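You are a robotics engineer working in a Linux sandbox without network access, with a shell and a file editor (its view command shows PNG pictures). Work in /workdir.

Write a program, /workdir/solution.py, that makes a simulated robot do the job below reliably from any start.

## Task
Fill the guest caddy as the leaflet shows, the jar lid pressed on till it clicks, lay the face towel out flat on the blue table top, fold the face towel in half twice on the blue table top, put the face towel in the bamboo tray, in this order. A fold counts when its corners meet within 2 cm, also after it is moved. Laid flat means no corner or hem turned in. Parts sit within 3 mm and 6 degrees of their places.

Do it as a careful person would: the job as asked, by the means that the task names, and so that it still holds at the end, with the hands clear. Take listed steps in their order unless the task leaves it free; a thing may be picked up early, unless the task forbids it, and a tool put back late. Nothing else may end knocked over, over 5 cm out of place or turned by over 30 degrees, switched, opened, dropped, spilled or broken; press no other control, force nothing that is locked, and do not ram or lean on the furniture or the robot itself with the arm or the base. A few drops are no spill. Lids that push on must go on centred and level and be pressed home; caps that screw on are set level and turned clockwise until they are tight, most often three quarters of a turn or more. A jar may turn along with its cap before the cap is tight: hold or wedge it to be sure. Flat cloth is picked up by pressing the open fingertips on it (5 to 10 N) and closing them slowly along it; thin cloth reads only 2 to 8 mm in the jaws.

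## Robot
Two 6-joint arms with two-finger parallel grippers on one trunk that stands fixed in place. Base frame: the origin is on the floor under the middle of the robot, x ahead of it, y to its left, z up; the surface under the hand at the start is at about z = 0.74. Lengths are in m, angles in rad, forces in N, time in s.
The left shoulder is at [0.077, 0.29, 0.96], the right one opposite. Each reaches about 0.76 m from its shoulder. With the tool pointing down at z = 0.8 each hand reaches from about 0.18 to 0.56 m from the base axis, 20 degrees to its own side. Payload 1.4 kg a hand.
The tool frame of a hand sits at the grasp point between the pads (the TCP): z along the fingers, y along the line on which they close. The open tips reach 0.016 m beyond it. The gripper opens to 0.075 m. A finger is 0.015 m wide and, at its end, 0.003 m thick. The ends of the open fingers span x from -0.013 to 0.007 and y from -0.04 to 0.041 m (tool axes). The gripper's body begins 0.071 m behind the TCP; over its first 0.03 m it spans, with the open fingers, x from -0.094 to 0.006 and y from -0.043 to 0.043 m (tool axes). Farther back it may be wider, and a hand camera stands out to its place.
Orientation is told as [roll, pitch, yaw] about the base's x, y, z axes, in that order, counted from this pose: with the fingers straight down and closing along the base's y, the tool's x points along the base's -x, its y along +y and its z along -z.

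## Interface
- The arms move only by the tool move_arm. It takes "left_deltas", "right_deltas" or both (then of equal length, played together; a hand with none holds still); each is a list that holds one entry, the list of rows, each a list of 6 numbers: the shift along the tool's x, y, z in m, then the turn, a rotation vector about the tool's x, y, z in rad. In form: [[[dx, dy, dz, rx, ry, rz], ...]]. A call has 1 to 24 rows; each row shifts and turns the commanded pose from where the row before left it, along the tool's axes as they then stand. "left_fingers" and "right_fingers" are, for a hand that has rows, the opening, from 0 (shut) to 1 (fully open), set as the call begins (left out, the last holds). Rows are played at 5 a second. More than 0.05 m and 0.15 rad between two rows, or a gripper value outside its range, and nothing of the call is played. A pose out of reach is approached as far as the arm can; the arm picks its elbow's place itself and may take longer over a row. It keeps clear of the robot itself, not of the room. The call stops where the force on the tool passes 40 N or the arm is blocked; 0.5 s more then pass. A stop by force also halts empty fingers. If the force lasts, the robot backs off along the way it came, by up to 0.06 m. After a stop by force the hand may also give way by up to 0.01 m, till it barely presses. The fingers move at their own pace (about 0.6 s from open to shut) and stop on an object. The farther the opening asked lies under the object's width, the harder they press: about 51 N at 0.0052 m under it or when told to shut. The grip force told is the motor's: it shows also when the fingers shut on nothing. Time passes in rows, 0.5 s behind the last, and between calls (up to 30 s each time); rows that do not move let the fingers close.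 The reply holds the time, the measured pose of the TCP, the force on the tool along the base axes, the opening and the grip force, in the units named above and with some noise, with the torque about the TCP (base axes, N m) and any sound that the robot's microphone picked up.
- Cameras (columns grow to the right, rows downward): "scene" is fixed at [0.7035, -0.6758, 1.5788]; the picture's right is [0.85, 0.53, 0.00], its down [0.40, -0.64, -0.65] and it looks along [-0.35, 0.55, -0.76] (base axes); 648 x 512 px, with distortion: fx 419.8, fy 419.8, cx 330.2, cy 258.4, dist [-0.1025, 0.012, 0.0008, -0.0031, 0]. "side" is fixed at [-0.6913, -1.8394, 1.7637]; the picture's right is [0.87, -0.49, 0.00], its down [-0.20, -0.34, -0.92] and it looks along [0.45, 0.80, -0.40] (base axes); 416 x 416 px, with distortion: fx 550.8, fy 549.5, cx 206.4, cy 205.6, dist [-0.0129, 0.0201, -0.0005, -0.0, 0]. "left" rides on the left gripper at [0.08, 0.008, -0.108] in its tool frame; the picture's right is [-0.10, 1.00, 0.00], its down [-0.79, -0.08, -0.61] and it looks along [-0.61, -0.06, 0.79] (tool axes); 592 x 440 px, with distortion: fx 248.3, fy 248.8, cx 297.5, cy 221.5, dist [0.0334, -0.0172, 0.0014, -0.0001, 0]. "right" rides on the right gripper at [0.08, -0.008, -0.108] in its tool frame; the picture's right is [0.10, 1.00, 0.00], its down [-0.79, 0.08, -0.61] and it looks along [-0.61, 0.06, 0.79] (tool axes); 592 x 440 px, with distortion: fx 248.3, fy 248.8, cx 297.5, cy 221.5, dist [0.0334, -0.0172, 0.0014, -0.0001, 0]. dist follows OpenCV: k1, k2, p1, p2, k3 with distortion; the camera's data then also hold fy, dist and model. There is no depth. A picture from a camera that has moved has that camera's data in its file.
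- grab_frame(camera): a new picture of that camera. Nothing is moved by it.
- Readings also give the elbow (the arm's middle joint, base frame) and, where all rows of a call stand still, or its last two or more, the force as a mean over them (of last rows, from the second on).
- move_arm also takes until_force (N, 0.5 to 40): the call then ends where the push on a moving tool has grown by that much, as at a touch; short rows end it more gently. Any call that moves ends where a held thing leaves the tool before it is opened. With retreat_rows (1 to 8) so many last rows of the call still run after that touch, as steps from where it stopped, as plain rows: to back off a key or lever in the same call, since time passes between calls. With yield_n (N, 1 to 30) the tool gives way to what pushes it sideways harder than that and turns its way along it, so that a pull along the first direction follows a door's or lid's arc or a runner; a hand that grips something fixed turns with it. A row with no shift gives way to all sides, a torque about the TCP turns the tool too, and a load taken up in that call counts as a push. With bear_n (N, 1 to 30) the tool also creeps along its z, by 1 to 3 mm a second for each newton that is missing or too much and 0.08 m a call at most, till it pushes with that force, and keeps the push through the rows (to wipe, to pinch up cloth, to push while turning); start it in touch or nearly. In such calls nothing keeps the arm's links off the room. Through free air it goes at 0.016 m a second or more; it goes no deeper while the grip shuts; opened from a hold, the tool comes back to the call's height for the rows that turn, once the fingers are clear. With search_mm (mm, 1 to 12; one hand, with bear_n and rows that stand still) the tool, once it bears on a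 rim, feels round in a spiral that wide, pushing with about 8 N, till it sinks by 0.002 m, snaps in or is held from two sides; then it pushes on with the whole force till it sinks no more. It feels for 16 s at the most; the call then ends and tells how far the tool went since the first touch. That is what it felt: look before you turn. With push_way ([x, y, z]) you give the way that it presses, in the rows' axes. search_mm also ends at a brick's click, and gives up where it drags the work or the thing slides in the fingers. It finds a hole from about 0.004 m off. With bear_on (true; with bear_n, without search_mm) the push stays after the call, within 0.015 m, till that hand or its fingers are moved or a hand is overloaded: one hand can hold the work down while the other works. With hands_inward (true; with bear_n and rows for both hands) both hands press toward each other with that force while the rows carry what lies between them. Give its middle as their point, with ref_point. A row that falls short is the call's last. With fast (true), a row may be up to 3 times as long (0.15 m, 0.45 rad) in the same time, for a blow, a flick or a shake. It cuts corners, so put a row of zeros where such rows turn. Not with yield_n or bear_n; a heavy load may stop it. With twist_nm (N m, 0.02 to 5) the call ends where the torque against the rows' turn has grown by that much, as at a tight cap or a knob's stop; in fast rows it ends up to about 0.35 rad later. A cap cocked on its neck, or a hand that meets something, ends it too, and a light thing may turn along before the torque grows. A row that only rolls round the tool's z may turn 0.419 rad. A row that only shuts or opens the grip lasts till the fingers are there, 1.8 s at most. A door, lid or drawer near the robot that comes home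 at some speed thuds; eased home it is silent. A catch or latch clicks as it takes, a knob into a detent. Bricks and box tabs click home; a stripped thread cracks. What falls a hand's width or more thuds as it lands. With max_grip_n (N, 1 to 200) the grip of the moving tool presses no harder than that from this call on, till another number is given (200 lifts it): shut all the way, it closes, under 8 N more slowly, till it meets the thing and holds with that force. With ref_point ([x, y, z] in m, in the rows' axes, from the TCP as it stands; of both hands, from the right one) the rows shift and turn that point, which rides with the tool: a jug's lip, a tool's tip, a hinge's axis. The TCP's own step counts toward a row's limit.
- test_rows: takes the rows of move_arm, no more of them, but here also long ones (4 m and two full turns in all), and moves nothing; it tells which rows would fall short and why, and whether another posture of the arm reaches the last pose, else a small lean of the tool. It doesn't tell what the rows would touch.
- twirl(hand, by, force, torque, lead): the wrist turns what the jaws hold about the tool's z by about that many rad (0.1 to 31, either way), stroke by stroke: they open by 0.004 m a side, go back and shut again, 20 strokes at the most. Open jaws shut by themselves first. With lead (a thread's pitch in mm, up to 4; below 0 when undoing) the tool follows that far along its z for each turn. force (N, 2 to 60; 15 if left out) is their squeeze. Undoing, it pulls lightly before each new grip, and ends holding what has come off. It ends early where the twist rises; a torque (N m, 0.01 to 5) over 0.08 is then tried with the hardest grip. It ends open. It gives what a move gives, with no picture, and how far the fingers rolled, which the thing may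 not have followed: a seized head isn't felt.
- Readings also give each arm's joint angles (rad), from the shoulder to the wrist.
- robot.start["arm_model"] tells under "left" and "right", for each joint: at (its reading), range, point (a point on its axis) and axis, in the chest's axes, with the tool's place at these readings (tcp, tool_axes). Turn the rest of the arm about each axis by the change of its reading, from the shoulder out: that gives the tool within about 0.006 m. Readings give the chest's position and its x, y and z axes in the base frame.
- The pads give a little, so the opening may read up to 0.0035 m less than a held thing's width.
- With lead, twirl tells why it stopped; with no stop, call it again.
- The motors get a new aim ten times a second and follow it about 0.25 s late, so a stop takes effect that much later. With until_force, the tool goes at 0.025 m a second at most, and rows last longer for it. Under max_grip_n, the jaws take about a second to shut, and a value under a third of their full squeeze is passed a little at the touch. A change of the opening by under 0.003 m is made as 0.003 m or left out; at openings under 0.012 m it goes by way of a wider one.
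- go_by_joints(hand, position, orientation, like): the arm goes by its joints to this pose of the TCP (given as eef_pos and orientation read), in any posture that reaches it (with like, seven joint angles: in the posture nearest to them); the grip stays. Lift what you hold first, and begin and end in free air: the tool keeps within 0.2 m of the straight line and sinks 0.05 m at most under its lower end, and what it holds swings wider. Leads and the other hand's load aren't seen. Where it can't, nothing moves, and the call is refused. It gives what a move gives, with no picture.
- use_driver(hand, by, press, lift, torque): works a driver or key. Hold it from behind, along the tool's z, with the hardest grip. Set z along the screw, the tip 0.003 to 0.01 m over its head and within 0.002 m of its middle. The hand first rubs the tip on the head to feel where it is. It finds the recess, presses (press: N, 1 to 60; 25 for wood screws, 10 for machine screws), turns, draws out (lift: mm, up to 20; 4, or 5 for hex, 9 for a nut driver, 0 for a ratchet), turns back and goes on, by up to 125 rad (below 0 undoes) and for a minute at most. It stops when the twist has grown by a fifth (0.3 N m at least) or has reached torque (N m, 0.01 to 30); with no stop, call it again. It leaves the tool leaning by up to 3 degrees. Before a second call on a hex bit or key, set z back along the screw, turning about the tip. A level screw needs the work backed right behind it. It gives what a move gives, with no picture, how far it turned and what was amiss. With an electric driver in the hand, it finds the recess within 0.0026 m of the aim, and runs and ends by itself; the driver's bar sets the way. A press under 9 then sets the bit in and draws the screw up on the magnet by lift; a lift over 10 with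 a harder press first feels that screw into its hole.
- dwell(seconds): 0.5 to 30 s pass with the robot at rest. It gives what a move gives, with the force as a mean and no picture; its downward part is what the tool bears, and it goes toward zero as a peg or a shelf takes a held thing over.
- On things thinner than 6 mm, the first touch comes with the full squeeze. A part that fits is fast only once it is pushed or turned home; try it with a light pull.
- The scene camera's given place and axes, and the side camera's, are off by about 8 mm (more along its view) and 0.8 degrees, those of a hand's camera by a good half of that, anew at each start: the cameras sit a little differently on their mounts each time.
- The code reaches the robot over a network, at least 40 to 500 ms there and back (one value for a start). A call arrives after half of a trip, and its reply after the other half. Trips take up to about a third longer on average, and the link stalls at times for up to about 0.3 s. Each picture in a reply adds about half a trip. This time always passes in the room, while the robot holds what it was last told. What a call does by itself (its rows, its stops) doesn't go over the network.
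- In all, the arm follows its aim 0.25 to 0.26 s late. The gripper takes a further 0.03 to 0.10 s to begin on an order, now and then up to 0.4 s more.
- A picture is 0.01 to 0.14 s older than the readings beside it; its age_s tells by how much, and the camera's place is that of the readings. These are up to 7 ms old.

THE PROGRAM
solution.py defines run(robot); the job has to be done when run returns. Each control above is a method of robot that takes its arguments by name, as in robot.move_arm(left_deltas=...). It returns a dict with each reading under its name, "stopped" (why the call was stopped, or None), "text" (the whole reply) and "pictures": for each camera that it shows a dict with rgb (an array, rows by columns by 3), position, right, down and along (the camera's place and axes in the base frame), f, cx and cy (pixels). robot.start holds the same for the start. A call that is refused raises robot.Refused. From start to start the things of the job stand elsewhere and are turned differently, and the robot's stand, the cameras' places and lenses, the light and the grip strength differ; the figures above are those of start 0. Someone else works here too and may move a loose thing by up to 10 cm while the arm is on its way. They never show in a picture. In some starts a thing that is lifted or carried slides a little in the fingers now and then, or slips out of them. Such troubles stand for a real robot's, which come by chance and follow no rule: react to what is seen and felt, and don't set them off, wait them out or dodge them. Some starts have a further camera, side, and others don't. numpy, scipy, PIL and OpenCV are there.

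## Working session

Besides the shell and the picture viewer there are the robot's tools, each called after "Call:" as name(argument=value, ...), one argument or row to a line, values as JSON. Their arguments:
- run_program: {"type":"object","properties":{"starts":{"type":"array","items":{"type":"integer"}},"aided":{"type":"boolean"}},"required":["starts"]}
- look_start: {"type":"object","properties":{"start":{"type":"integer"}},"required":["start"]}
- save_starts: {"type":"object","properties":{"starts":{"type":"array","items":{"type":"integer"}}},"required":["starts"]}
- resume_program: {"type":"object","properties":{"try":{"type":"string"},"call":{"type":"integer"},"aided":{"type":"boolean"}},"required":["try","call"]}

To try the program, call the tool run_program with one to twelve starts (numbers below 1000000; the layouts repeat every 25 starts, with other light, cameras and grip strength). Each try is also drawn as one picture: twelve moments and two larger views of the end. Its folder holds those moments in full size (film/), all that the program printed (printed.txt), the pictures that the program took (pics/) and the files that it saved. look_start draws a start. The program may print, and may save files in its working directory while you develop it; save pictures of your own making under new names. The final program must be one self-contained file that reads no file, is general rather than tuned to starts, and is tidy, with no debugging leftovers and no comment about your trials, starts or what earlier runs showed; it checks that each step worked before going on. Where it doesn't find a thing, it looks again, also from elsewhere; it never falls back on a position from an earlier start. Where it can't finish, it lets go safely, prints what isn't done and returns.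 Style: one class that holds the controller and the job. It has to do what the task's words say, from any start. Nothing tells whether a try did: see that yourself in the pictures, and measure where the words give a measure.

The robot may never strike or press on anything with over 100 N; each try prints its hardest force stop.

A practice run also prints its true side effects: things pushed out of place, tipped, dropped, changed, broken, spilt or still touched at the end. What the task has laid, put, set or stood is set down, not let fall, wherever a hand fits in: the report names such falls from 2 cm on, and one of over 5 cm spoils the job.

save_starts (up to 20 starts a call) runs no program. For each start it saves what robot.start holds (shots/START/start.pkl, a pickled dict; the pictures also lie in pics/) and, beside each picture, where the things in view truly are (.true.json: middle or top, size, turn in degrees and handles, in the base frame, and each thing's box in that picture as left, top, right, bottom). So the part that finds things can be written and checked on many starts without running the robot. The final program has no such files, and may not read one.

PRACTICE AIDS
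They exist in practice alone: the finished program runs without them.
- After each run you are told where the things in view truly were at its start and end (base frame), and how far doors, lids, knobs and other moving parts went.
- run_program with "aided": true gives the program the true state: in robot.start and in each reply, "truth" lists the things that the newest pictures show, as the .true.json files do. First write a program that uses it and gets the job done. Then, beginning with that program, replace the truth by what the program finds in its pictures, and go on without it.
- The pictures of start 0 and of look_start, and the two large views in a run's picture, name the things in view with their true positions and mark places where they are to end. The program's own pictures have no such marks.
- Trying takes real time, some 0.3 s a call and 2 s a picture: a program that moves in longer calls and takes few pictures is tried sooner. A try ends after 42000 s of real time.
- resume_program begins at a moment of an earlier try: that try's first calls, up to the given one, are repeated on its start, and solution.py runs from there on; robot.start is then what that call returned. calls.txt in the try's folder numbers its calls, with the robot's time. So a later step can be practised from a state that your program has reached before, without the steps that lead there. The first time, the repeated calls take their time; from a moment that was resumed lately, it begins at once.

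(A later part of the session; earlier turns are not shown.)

```bash
cd /workdir; cat src/70_towel.py | head -420
```

```text
    # ------------------------------------------------------------------------ handling cloth

    def see_towel(self, points, z=CLOTH):
        """The towel's whole outline, from as many places as that takes; it is expected at points."""
        views, cloth = [], None
        for hand in ("right", "left") * 3:
            wider = points + 0.02 * unit(points - points.mean(0))
            self.park(OTHER[hand])
            self.travel({hand: self.vantage(hand, np.insert(wider, 2, TABLE, 1))}, OPENING)
            views.append(self.look(hand))
            cloth = cloth_outline(views, z)
            if cloth is None:
                points = self.towel_place() + [0.03, 0.15 * (len(views) % 3 - 1)]
            elif cloth.seen.mean() < 0.985:
                beyond = cloth.points[~cloth.seen][::5]
                points = np.vstack([beyond + 0.02 * unit(beyond - cloth.middle), cloth.points[::60]])
            elif len(views) < 2 and all(neat_corners(cloth, n) is None for n in range(3)):
                points = cloth.points[::20]
            else:
                break
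        if cloth is None:
            raise Trouble("cannot find the towel")
        low, high = cloth.points.min(0), cloth.points.max(0)
        self.heap = solid(at((low + high) / 2, TABLE), np.eye(3), (*(high - low) / 2, 0.04))
        return cloth

    def towel_place(self):
        """Corners of the freest square for the flat towel: near left, near right, far right and
        far left."""
        solids, best = self.solids(), (-np.inf, None)
        columns = [Record(**{**vars(box), "half": box.half + 0.1 * UP}) for box in solids]
        square = TOWEL / 2 * np.array([[-1, 1], [-1, -1], [1, -1], [1, 1]])
        sheet = block(square[1:3, 0] + [0.0, DRAG / 2], square[2:, 1], (0.0, 0.0), 0.02)
        camera = block((-0.025, 0.045), (0.21, 0.26), (0.075, 0.075))   # as the left side is taken
        shoulders = np.array([self.arms[hand].points[0, :2] for hand in HANDS + HANDS[::-1]])
        edge = self.table_front or self.things["tray"].p[0] - SHAPES["tray"].size[0]
        front = max(edge + 0.01, STAND.half[0] + 0.03)
        wanted = [0.025 if box is self.leaflet else 0.02 + 1.3 * box.half[2] for box in solids]
        for x, y, yaw in product(front + np.arange(0.15, 0.24, 0.005), np.arange(-0.3, 0.15, 0.007),
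                                 (0.0, -0.1, 0.1, -0.2)):
            corners = square @ yawed(yaw)[:2, :2].T + [x, y]
            far = norm(corners - shoulders).max()
            near = corners[:, 0].min()
            value = min(near - front, 0.022) + 0.15 * min(near, 0.28) - 0.4 * max(far - 0.62, 0.0) \
                - 0.01 * far - 0.04 * abs(yaw)
            if value > best[0]:
                room = gaps(sheet @ yawed(yaw).T + [x, y, CLOTH], columns)
                value -= (0.4 * np.maximum(wanted - room, 0) + 2 * np.maximum(0.008 - room, 0)).sum()
                value -= 0.5 * max(0.01 - gaps(camera @ yawed(yaw).T + [x, y, CLOTH], solids).min(), 0)
                best = max(best, (value, corners), key=lambda option: option[0])
        return best[1]

    def tip(self, hand):
        p, axes = self.pose(hand)
        return p + axes @ TIP

    def attitude(self, hand):
        """Yaw, pitch and roll of a hand."""
        p, axes = self.pose(hand)
        yaw, roll, back = Rotation.from_matrix(axes @ DOWN).as_euler("ZXY")
        return np.array([self.facing(hand, p, yaw), -back, roll])

    def facing(self, hand, p, yaw):
        """The same yaw, counted within half a turn of the arm's bearing."""
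        return self.bearing(hand, p) + wrap(yaw - self.bearing(hand, p))

    def spot(self, hand, corners, tip, yaw, roll=0.0, opening=PINCH, pitches=PITCHES, but=()):
        """The fingers' ends at a place by some corners, the hand as upright as can be; or None."""
        yaw = self.facing(hand, tip, yaw)
        for pitch in sorted(pitches, key=abs):
            if self.room(hand, tip_at(tip, tool_axes(yaw, pitch, roll)), opening, 0.04,
                         self.solids(*but)) > 0.006:
                return Record(corners=[Record(**vars(corner)) for corner in corners], tip=tip,
                              attitude=np.array([yaw, pitch, roll]),
                              cost=abs(pitch) + 0.1 * abs(yaw - self.bearing(hand, tip)))
        return None

    def aloft(self, hand, tips, attitudes):
        """Poses with the fingers' ends at the tips, leaning where the arm needs it."""
        def pose(i, lean):
            across = turned_left(unit(tips[i][:2] - self.arms[hand].points[0, :2]))
            return tip_at(tips[i], rot(-lean * at(across, 0.0)) @ tool_axes(*attitudes[i]))

        def least_lean(i):
            leans = sorted(np.arange(-0.6, 1.5, 0.1), key=abs)
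            for solids in (self.solids("tray"), []):
                for lean in leans:
                    if self.room(hand, pose(i, lean), 0.01, 0.0, solids) > 0.005:
                        return lean
            return 0.0

        leans = np.array([least_lean(i) for i in range(len(tips))])
        slope = 0.1 * np.abs(np.arange(len(tips))[:, None] - np.arange(len(tips)))
        leans = np.maximum((leans - slope).max(1), 0.0) + np.minimum((leans + slope).min(1), 0.0)
        return [pose(i, lean) for i, lean in enumerate(leans)]

    def carry(self, lines, attitudes, step, **options):
        """Takes the fingers' ends along lines of as many points, in step with each other, while
        each hand turns evenly to an attitude."""
        lines = {hand: np.array([self.tip(hand), *line]) for hand, line in lines.items()}
        turns = {hand: (self.attitude(hand), attitudes[hand]) for hand in lines}
        run = np.cumsum([0.0, *np.max([norm(np.diff(line, axis=0)) for line in lines.values()], 0)])
        count = max(run[-1] / step, *(norm(last - first) / 0.12 for first, last in turns.values()))
        shares = np.linspace(0.0, 1.0, int(count) + 2)[1:]
        stop = self.move({hand: self.aloft(
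            hand, np.column_stack([np.interp(shares * run[-1], run, values) for values in line.T]),
            turns[hand][0] + np.outer(shares, turns[hand][1] - turns[hand][0]))
            for hand, line in lines.items()}, step=0.07, **options)
        if stop:
            raise Trouble(stop)

    def sight(self, spots, finder, opening=PINCH):
        """Looks at the spots' corners from just above, and moves the spots along with them."""
        for _ in range(2):
            self.travel({hand: self.aloft(
                hand, [at(np.mean([c.xy + INSET * c.inward for c in spot.corners], 0), CLOTH + 0.055)],
                [spot.attitude * [1, 1, 0]])[0] for hand, spot in spots.items()}, opening)
            moved = 0.0
            for hand, spot in spots.items():
                view = self.look(hand)
                for corner in spot.corners:
                    shift = finder(view, corner) - corner.xy
                    corner.xy, moved = corner.xy + shift, max(moved, norm(shift))
                    spot.tip = spot.tip + at(shift / len(spot.corners), 0.0)
            if moved < 0.015:
                break

    def press_on(self, poses, opening, force, over):
        """Sets open fingers down at poses, from a well found place so high over them."""
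        self.move({hand: [raised(pose, 0.04), raised(pose, over)] for hand, pose in poses.items()},
                  step=0.02, fingers=dict.fromkeys(poses, opening))
        for hand, pose in poses.items():
            self.settle(hand, raised(pose, over), 0.0015, 2)
        stop = self.move({hand: [pose] for hand, pose in poses.items()}, step=0.008, press=force,
                         rest=1)
        if stop:
            raise Trouble(stop)

    def holds_cloth(self, hand, layers=1):
        return SQUEEZED[layers] < self.reading[hand + "_opening"] < 0.02

    def pinch(self, spots, finder=near_corner, tries=3, opening=PINCH):
        """Presses the open fingers on the cloth and shuts them; after a miss, farther in."""
        for _ in range(tries):
            self.sight(spots, finder, opening)
            poses = {hand: pose_of(spot) for hand, spot in spots.items()}
            self.press_on(poses, opening, 6.0, 0.03)
            self.grip(dict.fromkeys(spots, 0.0), max_grip_n=50.0)
            self.move({hand: [raised(pose, 0.015)] for hand, pose in poses.items()}, step=0.01)
            spots = {hand: spot for hand, spot in spots.items() if not self.holds_cloth(hand)}
            if not spots:
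                return
            self.withdraw(spots)
            for spot in spots.values():
                spot.tip = spot.tip + at(0.006 * np.mean([c.inward for c in spot.corners], 0), 0.0)
        raise Trouble("missed the towel")

    def scoop(self, spot, inward, layers, opening, depth):
        """The right hand takes all layers at an edge: the hand leans, and its lower finger slides
        along the table and so deep under the edge as the fingers shut.  Gives the way from the
        spot's corner to the fingers."""
        hand, thickness = "right", LAYER * layers
        self.sight({hand: spot}, partial(square_corner, z=TABLE + thickness / 2 + 0.002), OPENING)
        p, axes = pose_of(spot)
        upper = np.sign(spot.attitude[2]) * axes[:, 1]
        self.press_on({hand: (p + at(-0.007 * inward, 0.0) + opening / 2 * upper, axes)},
                      opening, 7.0, thickness + 0.004)
        shut = p + at(depth * inward, 0.8 * thickness - 0.002) + 0.002 * upper
        q = reach(self.true_arm(hand), shut, axes)[0]
        way = q + self.give(hand, q, -7.0 * UP) - self.aims[hand]
        stop = self.play({hand: self.aims[hand] + np.outer(np.linspace(0.2, 1.0, 5), way)},
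                         {hand: 0.0}, max_grip_n=50.0)
        if stop or not self.holds_cloth(hand, layers):
            self.let_slip({hand: -depth * inward}, 0.8 * opening)
            raise Trouble(stop or "missed a layer of the towel")
        return self.tip(hand)[:2] - spot.corners[0].xy

    def edge_spot(self, corner, inward, along, far, roll, opening):
        """Where the right hand begins to scoop an edge, so far along it from a corner."""
        spot = self.spot("right", [Record(xy=corner, inward=unit(inward + along))],
                         at(corner + far * along, TABLE), heading(np.sign(roll) * inward) - np.pi / 2,
                         roll, opening, but=["tray"])
        if spot is None:
            raise Trouble("no way to take the towel's edge")
        self.park("left")
        return spot

    def let_slip(self, outwards, opening=0.03):
        """Opens the fingers a little and draws them off the cloth, so far outwards and then up."""
        self.grip(dict.fromkeys(outwards, opening), rows=2)
        self.carry({hand: [self.tip(hand) + at(share * way, rise)
                           for share, rise in ((0.45, 0.003), (1.0, 0.015), (1.3, 0.06))]
                    for hand, way in outwards.items()},
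                   {hand: self.attitude(hand) for hand in outwards}, 0.009)

    def withdraw(self, hands):
        """Opens the fingers and lifts the hands clear of the cloth."""
        self.grip(dict.fromkeys(hands, PINCH), rows=2)
        self.move({hand: [self.lifted(hand, self.pose(hand), 0.84)] for hand in hands}, step=0.02)

    def put_cloth_down(self, square, ends=HANDS):
        """Draws out over the square what still hangs from the hands, and lets go of it; ends
        tells which hand goes to the near left corner and which to the near right."""
        hanging = [hand for hand in HANDS if self.holds_cloth(hand) and self.tip(hand)[2] > TABLE + 0.04]
        lines, ahead = {}, unit(square[3] - square[0])
        for hand, corner in zip(ends, corners_of(square)):
            # Cloth that hangs from one corner is drawn on the slant, which squares one of its hems.
            way, most = (ahead, 0.24) if len(hanging) > 1 else (1.13 * corner.inward - 0.2 * ahead, 0.34)
            xy, z = corner.xy + 0.04 * corner.inward, self.tip(hand)[2]
            far = next((far for far in np.arange(min(z - TABLE, most), 0.0, -0.02)
                        if norm(xy + far * way - self.arms[hand].points[0, :2]) < 0.68), 0.0)
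            lines[hand] = [at(xy + far * way, z), at(xy, TABLE + 0.02)]
        with suppress(Trouble):
            if hanging:
                self.carry({hand: lines[hand] for hand in hanging},
                           {hand: self.attitude(hand) * [1, 0, 0] for hand in hanging}, 0.02)
        with suppress(Trouble):
            self.withdraw(HANDS)

    # ------------------------------------------------------------------------ spreading the towel

    def take_spot(self, hand, corner, twist, inset=INSET, but=()):
        return self.spot(hand, [corner], at(corner.xy + inset * corner.inward, CLOTH),
                         heading(corner.inward) + SIDE[hand] * twist, but=but)

    def put_spot(self, hand, corner, twist):
        """Where a hand that took a corner with this twist has it just above its place."""
        yaw = heading(corner.inward) + SIDE[hand] * twist
        shutting = yawed(yaw)[:2, 1]
        across = np.sign(shutting @ corner.inward) * shutting
        tip = at(corner.xy + (INSET + 0.003) * corner.inward + BITE * across, TABLE + 0.015)
        spot = self.spot(hand, [corner], tip, yaw, opening=0.025)
        return spot and Record(**vars(spot), outward=-0.018 * across)

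    def pair(self, options):
        """The cheapest of each hand's options that keep the arms apart on their way; or None."""
        shares = np.linspace(0.0, 1.0, 4)
        for plan in sorted((dict(zip(options, choice)) for choice in product(*options.values())),
                           key=plan_cost):
            takes, puts = ([getattr(plan[hand], end) for hand in HANDS] for end in ("take", "put"))
            lines = swung([spot.tip for spot in takes], [spot.tip for spot in puts], shares)
            if all(self.apart({hand: tip_at(at(line[i], CLOTH), tool_axes(
                    *take.attitude + share * (put.attitude - take.attitude)))
                    for hand, line, take, put in zip(HANDS, lines, takes, puts)}, PINCH) > 0.02
                   for i, share in enumerate(shares)):
                return plan
        return None

    def plan_lay(self, hem, square):
        """How the hands take a hem and lay it along the near side of the square; or None.  With
        its ends the other way round, the towel is turned over."""
        plans = []
        for over in (0, 1):
            options = {hand: [] for hand in HANDS}
            for hand, end, goal in zip(HANDS, np.roll(hem.ends, over), corners_of(square)):
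                for twist, cost in TWISTS.items():
                    take = self.take_spot(hand, end, twist + over * np.pi / 2)
                    put = take and self.put_spot(hand, goal, twist)
                    if put:
                        cost *= max(1.0, end.turn / 1.6)
                        options[hand].append(Record(take=take, put=put,
                                                    cost=cost + take.cost + put.cost + 0.3 * over))
            plans.append(self.pair(options))
        return min(filter(None, plans), key=plan_cost, default=None)

    def best_lay(self, cloth, square):
        """The plan for the surest hem that needs little turning and was not tried in vain; or None."""
        best = (6.0, None)
        for hem in hems(cloth)[:8]:
            a, b = (end.xy for end in hem.ends)
            again = sum(norm((a + b) / 2 - middle) < 0.04 for middle in self.hems_tried)
            doubt = hem.doubt + again * (0.3 if cloth.area > 0.9 * TOWEL ** 2 else 1.2) \
                + 0.4 * abs(wrap(heading(b - a) - heading(square[1] - square[0])))
            plan = doubt < best[0] - 0.3 and self.plan_lay(hem, square)
            if plan and doubt + 0.4 * plan_cost(plan) < best[0]:
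                best = doubt + 0.4 * plan_cost(plan), plan
        return best[1]

    def lay(self, plan, square):
        """Lifts the towel by a hem till it hangs, and draws it out on the table towards the robot."""
        takes, puts = ({hand: getattr(plan[hand], end) for hand in HANDS} for end in ("take", "put"))
        ahead = unit(square[3] - square[0])
        lengths = {hand: (square[3] - puts[hand].tip[:2]) @ ahead for hand in HANDS}

        def over(hand, far, height):
            return at(puts[hand].tip[:2] + far * ahead, TABLE + height)

        beyond = next((far for far in np.arange(DRAG + 0.025, 0.02, -0.01) if all(
            norm((over(hand, lengths[hand] + far, 0.0) - self.arms[hand].points[0])[:2]) < 0.695
            for hand in HANDS)), 0.02)
        self.pinch(takes)
        lines = swung([self.tip(hand) for hand in HANDS], [over(hand, 0.12, 0.0) for hand in HANDS],
                      (0.0, 0.3, 0.65, 1.0))
        tops = {hand: np.array([(self.bearing(hand, over(hand, 0.3, 0.0)) + 2 * put.attitude[0]) / 3,
                                0.0, 0.0]) for hand, put in puts.items()}
        self.carry({hand: [*map(at, line, TABLE + np.array([0.06, 0.11, 0.15, 0.19])),
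                           over(hand, 0.2, 0.33), over(hand, lengths[hand] + beyond, 0.31)]
                    for hand, line in zip(HANDS, lines)}, tops, 0.025, rest=6)
        self.carry({hand: [over(hand, *station) for station in (
            (length + beyond, length + 0.025), (length + beyond - 0.005, length + 0.01),
            (length + beyond - 0.105, length - 0.035), (0.05, 0.04), (0.02, 0.02), (0.0, 0.015))]
            for hand, length in lengths.items()}, {hand: puts[hand].attitude for hand in HANDS}, 0.02)
        self.let_slip({hand: put.outward for hand, put in puts.items()})

    def tug(self, corners, square, height, end=None):
        """Lifts the towel so high by the first of the corners that a hand can take, and draws it
        to an end of the square's near side, by default that hand's own."""
        for corner in corners:
            hands = sorted(HANDS, key=lambda hand: norm(self.arms[hand].points[0, :2] - corner.xy))
            for hand, twist in product(hands, TWISTS):
                take = self.take_spot(hand, corner, twist, INSET + 0.004, ["tray"])
                if take:
                    self.park(OTHER[hand])
                    self.pinch({hand: take})
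                    xy, middle = self.tip(hand)[:2], square.mean(0)
                    yaw = self.bearing(hand, middle) if height > 0.1 else take.attitude[0]
                    self.carry({hand: [at(xy + share * height * (middle - xy), TABLE + rise * height)
                                       for share, rise in ((0.8, 0.4), (2.0, 1.0))]},
                               {hand: np.array([yaw, 0.0, 0.0])}, 0.025)
                    return self.put_cloth_down(square, HANDS[::1 if end in (None, hand) else -1])
        raise Trouble("no way to take the towel")

    def spread_out(self, cloth, square):
        """One step towards a flat towel: lays it out by a hem, draws in a hem that is too far off,
        or shakes other corners out."""
        plan = self.best_lay(cloth, square)
        if plan:
            self.hems_tried.append(np.mean([plan[hand].take.corners[0].xy for hand in HANDS], 0))
            self.lay(plan, square)
            self.hems_tried.append(square[:2].mean(0))
            return
        self.hems_tried, self.tugs = [], self.tugs + 1
        near = [hem for hem in hems(cloth)[:2] if hem.doubt < 2.5
                and unit(hem.ends[1].xy - hem.ends[0].xy) @ unit(square[1] - square[0]) > 0.5]
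        if near and self.tugs % 3:
            hand, corner = max(zip(HANDS, near[0].ends),
                               key=lambda end: norm(self.arms[end[0]].points[0, :2] - end[1].xy))
            self.tug([corner], square, 0.05, hand)
        else:
            corners = sorted(cloth_corners(cloth), key=lambda corner: corner.doubt)
            corners += [Record(xy=xy, inward=unit(cloth.middle - xy)) for xy in cloth.points[::120]]
            self.tug(np.roll(corners, -(self.tugs // 2 % 4)), square, 0.36)

    # ------------------------------------------------------------------------ folding the towel

    def crease_place(self, square):
        """The middle of the first crease and the way from there to the hems: close to the tray,
        and turned where the right hand needs that to get round the left end."""
        rim = self.things["tray"].p[1] + SHAPES["tray"].size[1]
        ahead = yawed(np.clip(2.5 * (rim + 0.34), 0.0, 0.3))[:2, 0]
        corner = [max(square[:2, 0].min(), STAND.half[0] + 0.15) + TOWEL * ahead[1],
                  max(rim + 0.035 - 0.075 * ahead[1], -0.36)]
        return corner + TOWEL / 2 * turned_left(ahead), ahead

    def side_spot(self, hand, ends, away):
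        """Where a hand draws up a ridge across the middle of the side between two corners."""
        inward = -SIDE[hand] * turned_left(away)
        middle = (ends[0].xy + ends[1].xy) / 2 + (0.001 + 0.001 * SIDE[hand]) * away
        for inset, twist in SIDE_HOLDS:
            spot = self.spot(hand, ends, at(middle + inset * inward, CLOTH), heading(inward) + twist,
                             pitches=(0.3, 0.45, 0.6, 0.7))
            if spot:
                return spot
        raise Trouble("no way to take the towel's side")

    def fold_once(self, flat, square, opening=0.04):
        """Both hands lift the towel by the middles of its sides and lay it down doubled, its
        crease towards the robot.  Gives the corners where it is to be expected."""
        corners, away = corners_of(flat), unit(flat[2:].sum(0) - flat[:2].sum(0))
        spots = {"left": self.side_spot("left", corners[::3], away),
                 "right": self.side_spot("right", corners[1:3], away)}
        self.pinch(spots, square_corner, 1, opening)
        if any(self.reading[hand + "_opening"] > 0.0065 for hand in HANDS):
            raise Trouble("the towel is pleated between the fingers")
        span = norm(self.tip("left") - self.tip("right"))
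        crease, ahead = self.crease_place(square)
        left = turned_left(ahead)

        def along(*stations):
            return {hand: [at(crease + SIDE[hand] * span / 2 * left + far * ahead, TABLE + height)
                           for far, height in stations] for hand in HANDS}

        def leaning(roll):
            return {hand: np.array([heading(ahead) - SIDE[hand] * np.pi / 2, spot.attitude[1],
                                    SIDE[hand] * roll]) for hand, spot in spots.items()}

        lines = swung([self.tip(hand) for hand in HANDS],
                      [line[0] for line in along((0.235, 0.0)).values()], (0.0, 0.0, 0.3, 0.65, 1.0))
        self.carry({hand: [*map(at, line, TABLE + np.array([0.06, 0.15, 0.165, 0.165, 0.165]))]
                    for hand, line in zip(HANDS, lines)}, leaning(0.2), 0.015, rest=6)
        self.carry(along((0.225, 0.15), (0.155, 0.118), (0.118, 0.1)), leaning(0.55), 0.012)
        self.carry(along((0.058, 0.045), (0.03, 0.024), (0.005, 0.016)), leaning(0.7), 0.012)
        self.let_slip({hand: -0.025 * ahead + SIDE[hand] * 0.012 * left for hand in HANDS})
        return crease + TOWEL / 2 * np.array([left, -left, ahead - left, ahead + left])

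    def fold_again(self, half, square, opening=0.036, roll=0.33, depth=0.03, far=0.06, inside=0.007,
                   height=0.095, put_roll=0.85, low=0.02):
        """The right hand turns the left half of the doubled towel over onto the right half."""
        hand, left = "right", unit(half[[0, 3]].sum(0) - half[1:3].sum(0))
        ahead = -turned_left(left)
        spot = self.edge_spot(half[3], -left, -ahead, far, -roll, opening)
        beside = (self.scoop(spot, -left, 2, opening, depth) @ ahead + 0.001) * ahead
        goal, start = Record(xy=half[2], inward=unit(left - ahead)), self.tip(hand)

        def arc(shares):
            end = at(goal.xy + beside + inside * left, TABLE + low)
            return [start + share * (end - start) + height * np.sin(np.pi * share) * UP
                    for share in shares]

        def leaning(roll):
            return {hand: np.array([*spot.attitude[:2], roll])}

        put_roll = next((roll for roll in np.arange(put_roll, 0.35, -0.1) if self.room(
            hand, tip_at(arc([1.0])[0], tool_axes(*leaning(roll)[hand])), 0.024, 0.0,
            self.solids()) > 0.003), 0.35)
        self.carry({hand: arc(np.linspace(0.05, 0.5, 10))}, leaning(0.25), 0.015)
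        goal.xy = square_corner(self.look(hand), goal, CLOTH + 0.003)
        self.carry({hand: arc(np.linspace(0.55, 1.0, 10))}, leaning(put_roll), 0.012)
        self.let_slip({hand: -0.028 * left}, 0.024)
```

```bash
cd /workdir; sed -n 420,490p src/70_towel.py; cat src/90_job.py; cat src/35_cloth.py
```

```text
        self.let_slip({hand: -0.028 * left}, 0.024)
        return goal.xy + TOWEL / 2 * np.array([left - ahead, -ahead, 0 * ahead, left])

    def put_in_tray(self, quarter, square, far=0.055, put_roll=0.5, opening=0.052, roll=0.45, depth=0.026):
        """Lifts the folded towel by its open side and draws it out in the tray."""
        hand, left = "right", unit(quarter[[0, 3]].sum(0) - quarter[1:3].sum(0))
        self.travel({hand: self.lifted(hand, (self.things["tray"].p + [-0.07, 0.0, 0.22],
                                              tool_axes(0.0, 0.1)), 0.0)}, OPENING)
        if "tray" not in self.look(hand).landmarks:
            del self.things["tray"]
            self.find(["tray"], [hand])
        spot = self.edge_spot(quarter[2], left, turned_left(left), far, roll, opening)
        beside = self.scoop(spot, left, 4, opening, depth) @ turned_left(left)
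        tip, tray = self.tip(hand), self.things["tray"]
        self.carry({hand: [tip + at(far * left, height) for far, height in
                           ((0.02, 0.06), (0.07, 0.14), (0.09, 0.18))]},
                   {hand: spot.attitude * [1, 1, 0.5]}, 0.015)
        ahead = yawed(wrap(heading(tray.axes[:, 0]), np.pi / 2))[:2, 0]
        start = tray.p[:2] - (norm(quarter[2] - quarter[1]) / 2 - beside) * turned_left(ahead)

        def lead(stations, roll, step, **options):
            self.carry({hand: [at(start + far * ahead, TABLE + height) for far, height in stations]},
                       {hand: np.array([heading(ahead) - np.pi / 2, spot.attitude[1], roll])}, step,
                       **options)

        lead([(0.085, 0.19)], 0.3, 0.02, rest=3)
        lead([(0.085, 0.16), (0.055, 0.115), (-0.005, 0.06), (-0.035, 0.035), (-0.052, 0.027)],
             put_roll, 0.012)
        self.let_slip({hand: -0.024 * ahead})
        return tray.p[:2] + ring(0.1, 0.1, 0.0, 0.0, 4)[:, :2]

    def in_tray(self, cloth):
        tray = self.things["tray"]
        return np.abs((cloth.points - tray.p[:2]) @ tray.axes[:2, :2]).max() < 0.108

    def shake_open(self, cloth, square):
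        """Lifts a towel whose folding went wrong by the corner at which its layers are free."""
        way = np.array([-1.0 if self.in_tray(cloth) else 1.0, -1.0])
        points = cloth.points[::40][np.argsort(-cloth.points[::40] @ way)]
        corners = sorted(cloth_corners(cloth), key=lambda corner: -corner.xy @ way)
        self.tug(corners + [Record(xy=xy, inward=unit(cloth.middle - xy)) for xy in points], square, 0.36)

    def do_towel(self):
        """Looks after each step whether the towel lies as it should.  A step that has left it as it
        was is tried again; where it has come to lie otherwise, all begins anew."""
        steps = (self.fold_once, self.fold_again, self.put_in_tray)
        square = self.towel_place()
        points, done, tries, spoilt = square + [0.04, 0.0], 0, 0, 0
        for _ in range(40):
            try:
                cloth = self.see_towel(points, CLOTH + (0.0, 0.003, 0.008, 0.012)[done])
                slack = 0.003 * spoilt * bool(done) + 0.008 * (done == 3)
                points, corners = cloth.points[::20], neat_corners(cloth, min(done, 2), slack)
                if corners is not None and self.in_tray(cloth) == (done == 3) and tries < 3:
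                    if done == 3:
                        return
                    tries, self.hems_tried = tries + 1, []
                    points = steps[done](corners, square)
                    done, tries = done + 1, 0
                    continue
                folded = done > 0
                points = square = self.towel_place()
                done, tries, spoilt = 0, 0, spoilt + folded
                (self.shake_open if folded else self.spread_out)(cloth, square)
            except Trouble as trouble:
                print("Towel:", trouble)
                self.put_cloth_down(square)
        raise Trouble("the towel is not folded and in the tray")

    # ------------------------------------------------------------------------ the job

    def look_around(self):
        with suppress(Trouble):
            self.find([*LANDMARK, *SEATS], HANDS)
        if any(name not in self.things for name in LANDMARK):
            raise Trouble("cannot find the caddy and the tray")
        self.park("right")

    def do_job(self):
        steps = [("find the things", self.look_around)]
        steps += [(f"put the {name} in its place", partial(self.seat_part, name)) for name in SEATS]
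        steps += [("fold the towel and put it in the tray", self.do_towel)]
        try:
            while steps:
                steps[0][1]()
                del steps[0]
        except (Trouble, self.robot.Refused) as trouble:
            print(f"Giving up: {trouble}.  Not done:", "; ".join(words for words, _ in steps))
        else:
            print("The job is done.")
        with suppress(Trouble, self.robot.Refused):
            if self.held:
                self.free_hand()
            self.park(*HANDS)


def run(robot):
    GuestCaddyJob(robot).do_job()


# ---------------------------------------------------------------------------- cloth

TOWEL = 0.295           # length of a hem
CLOTH = TABLE + 0.004   # level of a single layer
LAYER = 0.006           # how much each layer adds where the cloth lies loosely
PINCH = 0.042           # opening of the fingers as they come down on cloth
INSET = 0.017           # how far inside a corner they come down
BITE = 0.017            # how much cloth the inner finger draws in as they shut across an edge
DRAG = 0.06             # how far the towel is dragged as it is laid, which unrolls its far hem
SQUEEZED = {1: 0.0018, 2: 0.0031, 4: 0.0073}   # least opening of jaws that hold so many layers
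# Turns of a hand from the way that leads into a corner, each with its cost.  The fingers shut
# square to a hem, since on the slant the weave gives; best across the hem that is lifted.
TWISTS = {-0.8: 0.0, 2.35: 0.1, 0.8: 1.2, -2.35: 1.3}
# How far inside the middle of a side a hand may take it, and how far turned; the best first.
SIDE_HOLDS = sorted(product((0.025, 0.035, 0.045), np.linspace(-0.6, 0.6, 9)),
                    key=lambda hold: hold[0] + 0.05 * abs(hold[1]))
# After no, one and two folds: the towel's sides, by how much they may be too short and too long,
# and how far its outline may stray from them.
FOLDED = [((TOWEL, TOWEL), 0.012, 0.03, 0.012), ((TOWEL, 0.147), 0.015, 0.02, 0.016),
          ((0.15, 0.15), 0.02, 0.025, 0.02)]
PLAN = np.moveaxis(np.mgrid[0.08:0.9:0.001, -0.7:0.5:0.001], 0, -1)


def plan_map(views, images, z):
    """The views' images laid on the level z and blended, and where any view shows that level."""
    coarse = np.dstack([PLAN[2::5, 2::5], np.full_like(PLAN[2::5, 2::5, 0], z)])
    total, weight = np.zeros((2,) + PLAN.shape[:2], np.float32)
    for view, image in zip(views, images):
        pixels, far = (cv2.resize(values.astype(np.float32), PLAN.shape[1::-1])
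                       for values in (project(view, coarse), norm(coarse - view.place)))
        shown = 1 - cv2.dilate(view.own, np.ones((7, 7), np.uint8)).astype(np.float32)
        shown[:2] = shown[-2:] = shown[:, :2] = shown[:, -2:] = 0.0
        trust = sample(shown, pixels) / far ** 8
        total += trust * sample(image.astype(np.float32), pixels)
        weight += trust
    return total / np.maximum(weight, 1e-6), weight > 0


def straight_edge(before, after):
    """The ends of the longest straight line at which one map gives way to the other along x."""
    change = cv2.blur(np.roll(before, 5, 0) * np.roll(after, -5, 0), (3, 5))[:, ::4]
    points = PLAN[:, ::4][(change > 0.4) & (change == maximum_filter1d(change, 15, 0))]
    best = points[:0]
    for yaw in np.arange(-0.6, 0.6, 0.01):
        across = points @ yawed(yaw)[:2, 0]
        counts, limits = np.histogram(across, np.arange(-0.3, 1.2, 0.004))
        mine = points[np.abs(across - limits[np.argmax(counts[1:] + counts[:-1]) + 1]) < 0.005]
        best = max(best, mine, key=len)
    if len(best) < 25:
        return None
    middle, way = line_through(best[np.argsort(best[:, 1])])
    return middle + np.percentile((best - middle) @ way, [2, 98])[:, None] * way


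def cloth_outline(views, z=CLOTH):
    """The towel's outline on the table, anticlockwise and a point a millimetre, or None.

    It holds what all views agree on, which leaves out cloth that only stands in the line of
    sight.  seen tells for each point whether the views show what lies beyond it.
    """
    share, known = np.ones(PLAN.shape[:2], np.float32), np.zeros(PLAN.shape[:2], bool)
    for view in views:
        near = cv2.dilate(colour_mask(view, ["towel"]), np.ones((5, 5), np.uint8)) > 0.5
        yellow, shown = plan_map([view], [np.clip(-view.blue / 0.9, 0, 1) * near], z)
        share, known = np.where(shown, np.minimum(share, yellow), share), known | shown
    mask = cv2.GaussianBlur(share * known, (0, 0), 1.0) > 0.5
    mask = cv2.morphologyEx(mask.astype(np.uint8), cv2.MORPH_OPEN, np.ones((3, 3), np.uint8))
    contours = cv2.findContours(mask, cv2.RETR_EXTERNAL, cv2.CHAIN_APPROX_NONE)[0]
    contour = max(contours, key=cv2.contourArea, default=None)
    if contour is None or cv2.contourArea(contour) < 1500:
        return None
    points = PLAN[0, 0] + 0.001 * gaussian_filter1d(contour[:, 0, ::-1].astype(float), 1.5, axis=0,
                                                    mode="wrap")
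    area = cv2.contourArea(points.astype(np.float32), oriented=True)
    points = resampled(points if area > 0 else points[::-1], 0.001)[0]
    known = cv2.erode(known.astype(np.uint8), np.ones((9, 9), np.uint8))
    i, j = np.round((points - PLAN[0, 0]) / 0.001).astype(int).T
    return Record(points=points, seen=known[i, j] > 0, area=abs(area), middle=points.mean(0))


def line_through(points):
    """A point on the line that fits the points best, and its way from the first to the last."""
    middle = points.mean(0)
    way = np.linalg.svd(points - middle, full_matrices=False)[2][0]
    return middle, way * np.sign(way @ (points[-1] - points[0]))


def crossing(line, other):
    (p, way), (q, other_way) = line, other
    normal = turned_left(other_way)
    return p + way * ((q - p) @ normal) / (way @ normal)


def bends(cloth, arm=18):
    """How far the outline turns to the left at each point, judged over arm millimetres."""
    ahead = np.roll(cloth.points, -arm, 0) - cloth.points
    behind = cloth.points - np.roll(cloth.points, arm, 0)
    return np.arctan2((turned_left(behind) * ahead).sum(1), (behind * ahead).sum(1))


def cloth_corners(cloth):
    """The outline's sharp corners in their order, each with the way that leads into the cloth
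    and a doubt that it is a true corner which lies flat and alone."""
    turn, wide, corners = bends(cloth), bends(cloth, 45), []
    for i in np.flatnonzero((turn > 0.7) & (turn == maximum_filter1d(turn, 31, mode="wrap"))):
        around = np.arange(i - 30, i + 31) % len(turn)
        if cloth.seen[around[18:-18]].all():
            points = cloth.points[around]
            inward = unit(unit(points[0] - points[30]) + unit(points[-1] - points[30]))
            doubt = 2 * max(0.0, 1.2 - turn[i], turn[i] - 2.0) + 2 * max(0.0, 1.3 - wide[i])
            corners.append(Record(index=i, xy=points[30], inward=inward, doubt=doubt, turn=turn[i]))
    return corners


def hems(cloth):
    """Pairs of corners that may be the ends of a hem, in the outline's order, the likeliest first."""
    corners, turn, found = cloth_corners(cloth), bends(cloth), []
    for a, b in permutations(corners, 2):
        between = np.arange(a.index, a.index + (b.index - a.index) % len(turn)) % len(turn)
        inner, short = turn[between[20:-20]], TOWEL - 0.001 * len(between)
        if abs(short) < 0.07:
            doubt = (a.doubt + b.doubt + abs(short) / 0.025
                     + 2 * max(0.0, inner.max() - 0.6) + 3 * max(0.0, -inner.min() - 0.3))
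            found.append(Record(ends=(a, b), doubt=doubt))
    return sorted(found, key=lambda hem: hem.doubt)


def near_corner(view, corner):
    """A sharp corner of a single layer, as a near view shows it."""
    cloth = cloth_outline([view])
    if cloth is not None:
        misfit, xy = min(((norm(c.xy - corner.xy) + 0.015 * (c.doubt + norm(c.inward - corner.inward)),
                           tuple(c.xy)) for c in cloth_corners(cloth)), default=(np.inf, None))
        if misfit < 0.055:
            return np.array(xy)
        if norm(cloth.points - corner.xy).min() < 0.012:
            return corner.xy
    raise Trouble("the towel is not where it was seen")


def square_corner(view, corner, z=CLOTH):
    """Where the outermost edges of all layers would meet at a corner, as a near view shows it."""
    cloth, xy = cloth_outline([view], z), corner.xy
    sides = unit(corner.inward + np.outer([1.0, -1.0], turned_left(corner.inward)))
    for window in (0.08, 0.06, 0.05):
        local = np.empty((0, 2)) if cloth is None else (cloth.points[cloth.seen] - xy) @ sides.T
        local = local[(np.abs(local) < window).all(1)]
        if len(local) < 50:
            raise Trouble("the towel is not where it was seen")
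        xy = xy + np.percentile(local, 8, axis=0) @ sides
    return xy


def quadrangle(cloth):
    """The four straight sides that fit the outline: their corners in order, and for each corner
    how far the cloth stays away from it; misfit is how far the outline strays from the sides."""
    points = cloth.points
    corners = cv2.boxPoints(cv2.minAreaRect((points * 1000).astype(np.float32))) / 1000.0
    corners = corners[np.argsort([heading(corner - cloth.middle) for corner in corners])]
    for _ in range(3):
        ways = np.roll(corners, -1, 0) - corners
        along = ((points[:, None] - corners) * ways).sum(-1) / norm(ways) ** 2
        off = np.abs(((points[:, None] - corners) * turned_left(unit(ways))).sum(-1))
        sides = []
        for i in range(4):
            mine = (off.argmin(1) == i) & (np.abs(along[:, i] - 0.5) < 0.42) & cloth.seen
            if mine.sum() < 30:
                return None
            sides.append(line_through(points[mine]))
        corners = np.array([crossing(sides[i - 1], sides[i]) for i in range(4)])
    corners = np.roll(corners, -np.argmin(corners @ [1.0, -1.0]), 0)
    return Record(corners=corners, sides=norm(np.roll(corners, -1, 0) - corners),
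                  missing=norm(points[:, None] - corners).min(0),
                  misfit=off.min(1)[cloth.seen].max())


def corners_of(points):
    """The corners of a rectangle, each with the way that halves its angle."""
    inward = unit(unit(np.roll(points, 1, 0) - points) + unit(np.roll(points, -1, 0) - points))
    return [Record(xy=xy, inward=way, turn=np.pi / 2) for xy, way in zip(points, inward)]


def neat_corners(cloth, folds, slack=0.0):
    """The corners, from near left by way of near right, of a towel that lies flat or is neatly
    folded so many times; else None."""
    shape, (sides, short, long, stray) = quadrangle(cloth), FOLDED[folds]
    if (shape is None or cloth.seen.mean() < 0.9 or shape.misfit > stray + slack
            or shape.missing.max() > 1.2 * stray + slack):
        return None
    extra = shape.sides - np.tile(sides, 2)
    return shape.corners if -short - slack < extra.min() and extra.max() < long + slack else None


def swung(first, last, shares):
    """The two ends of a hem on their way from one place to another, at shares of that way."""
    (a, b), (c, d), shares = np.array(first)[:, :2], np.array(last)[:, :2], np.array(shares)
    angles = heading(b - a) + shares * wrap(heading(d - c) - heading(b - a))
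    lengths = norm(b - a) + shares * (norm(d - c) - norm(b - a))
    half = (lengths / 2 * np.array([np.cos(angles), np.sin(angles)])).T
    middles = (a + b + np.outer(shares, c + d - a - b)) / 2
    return middles - half, middles + half
```

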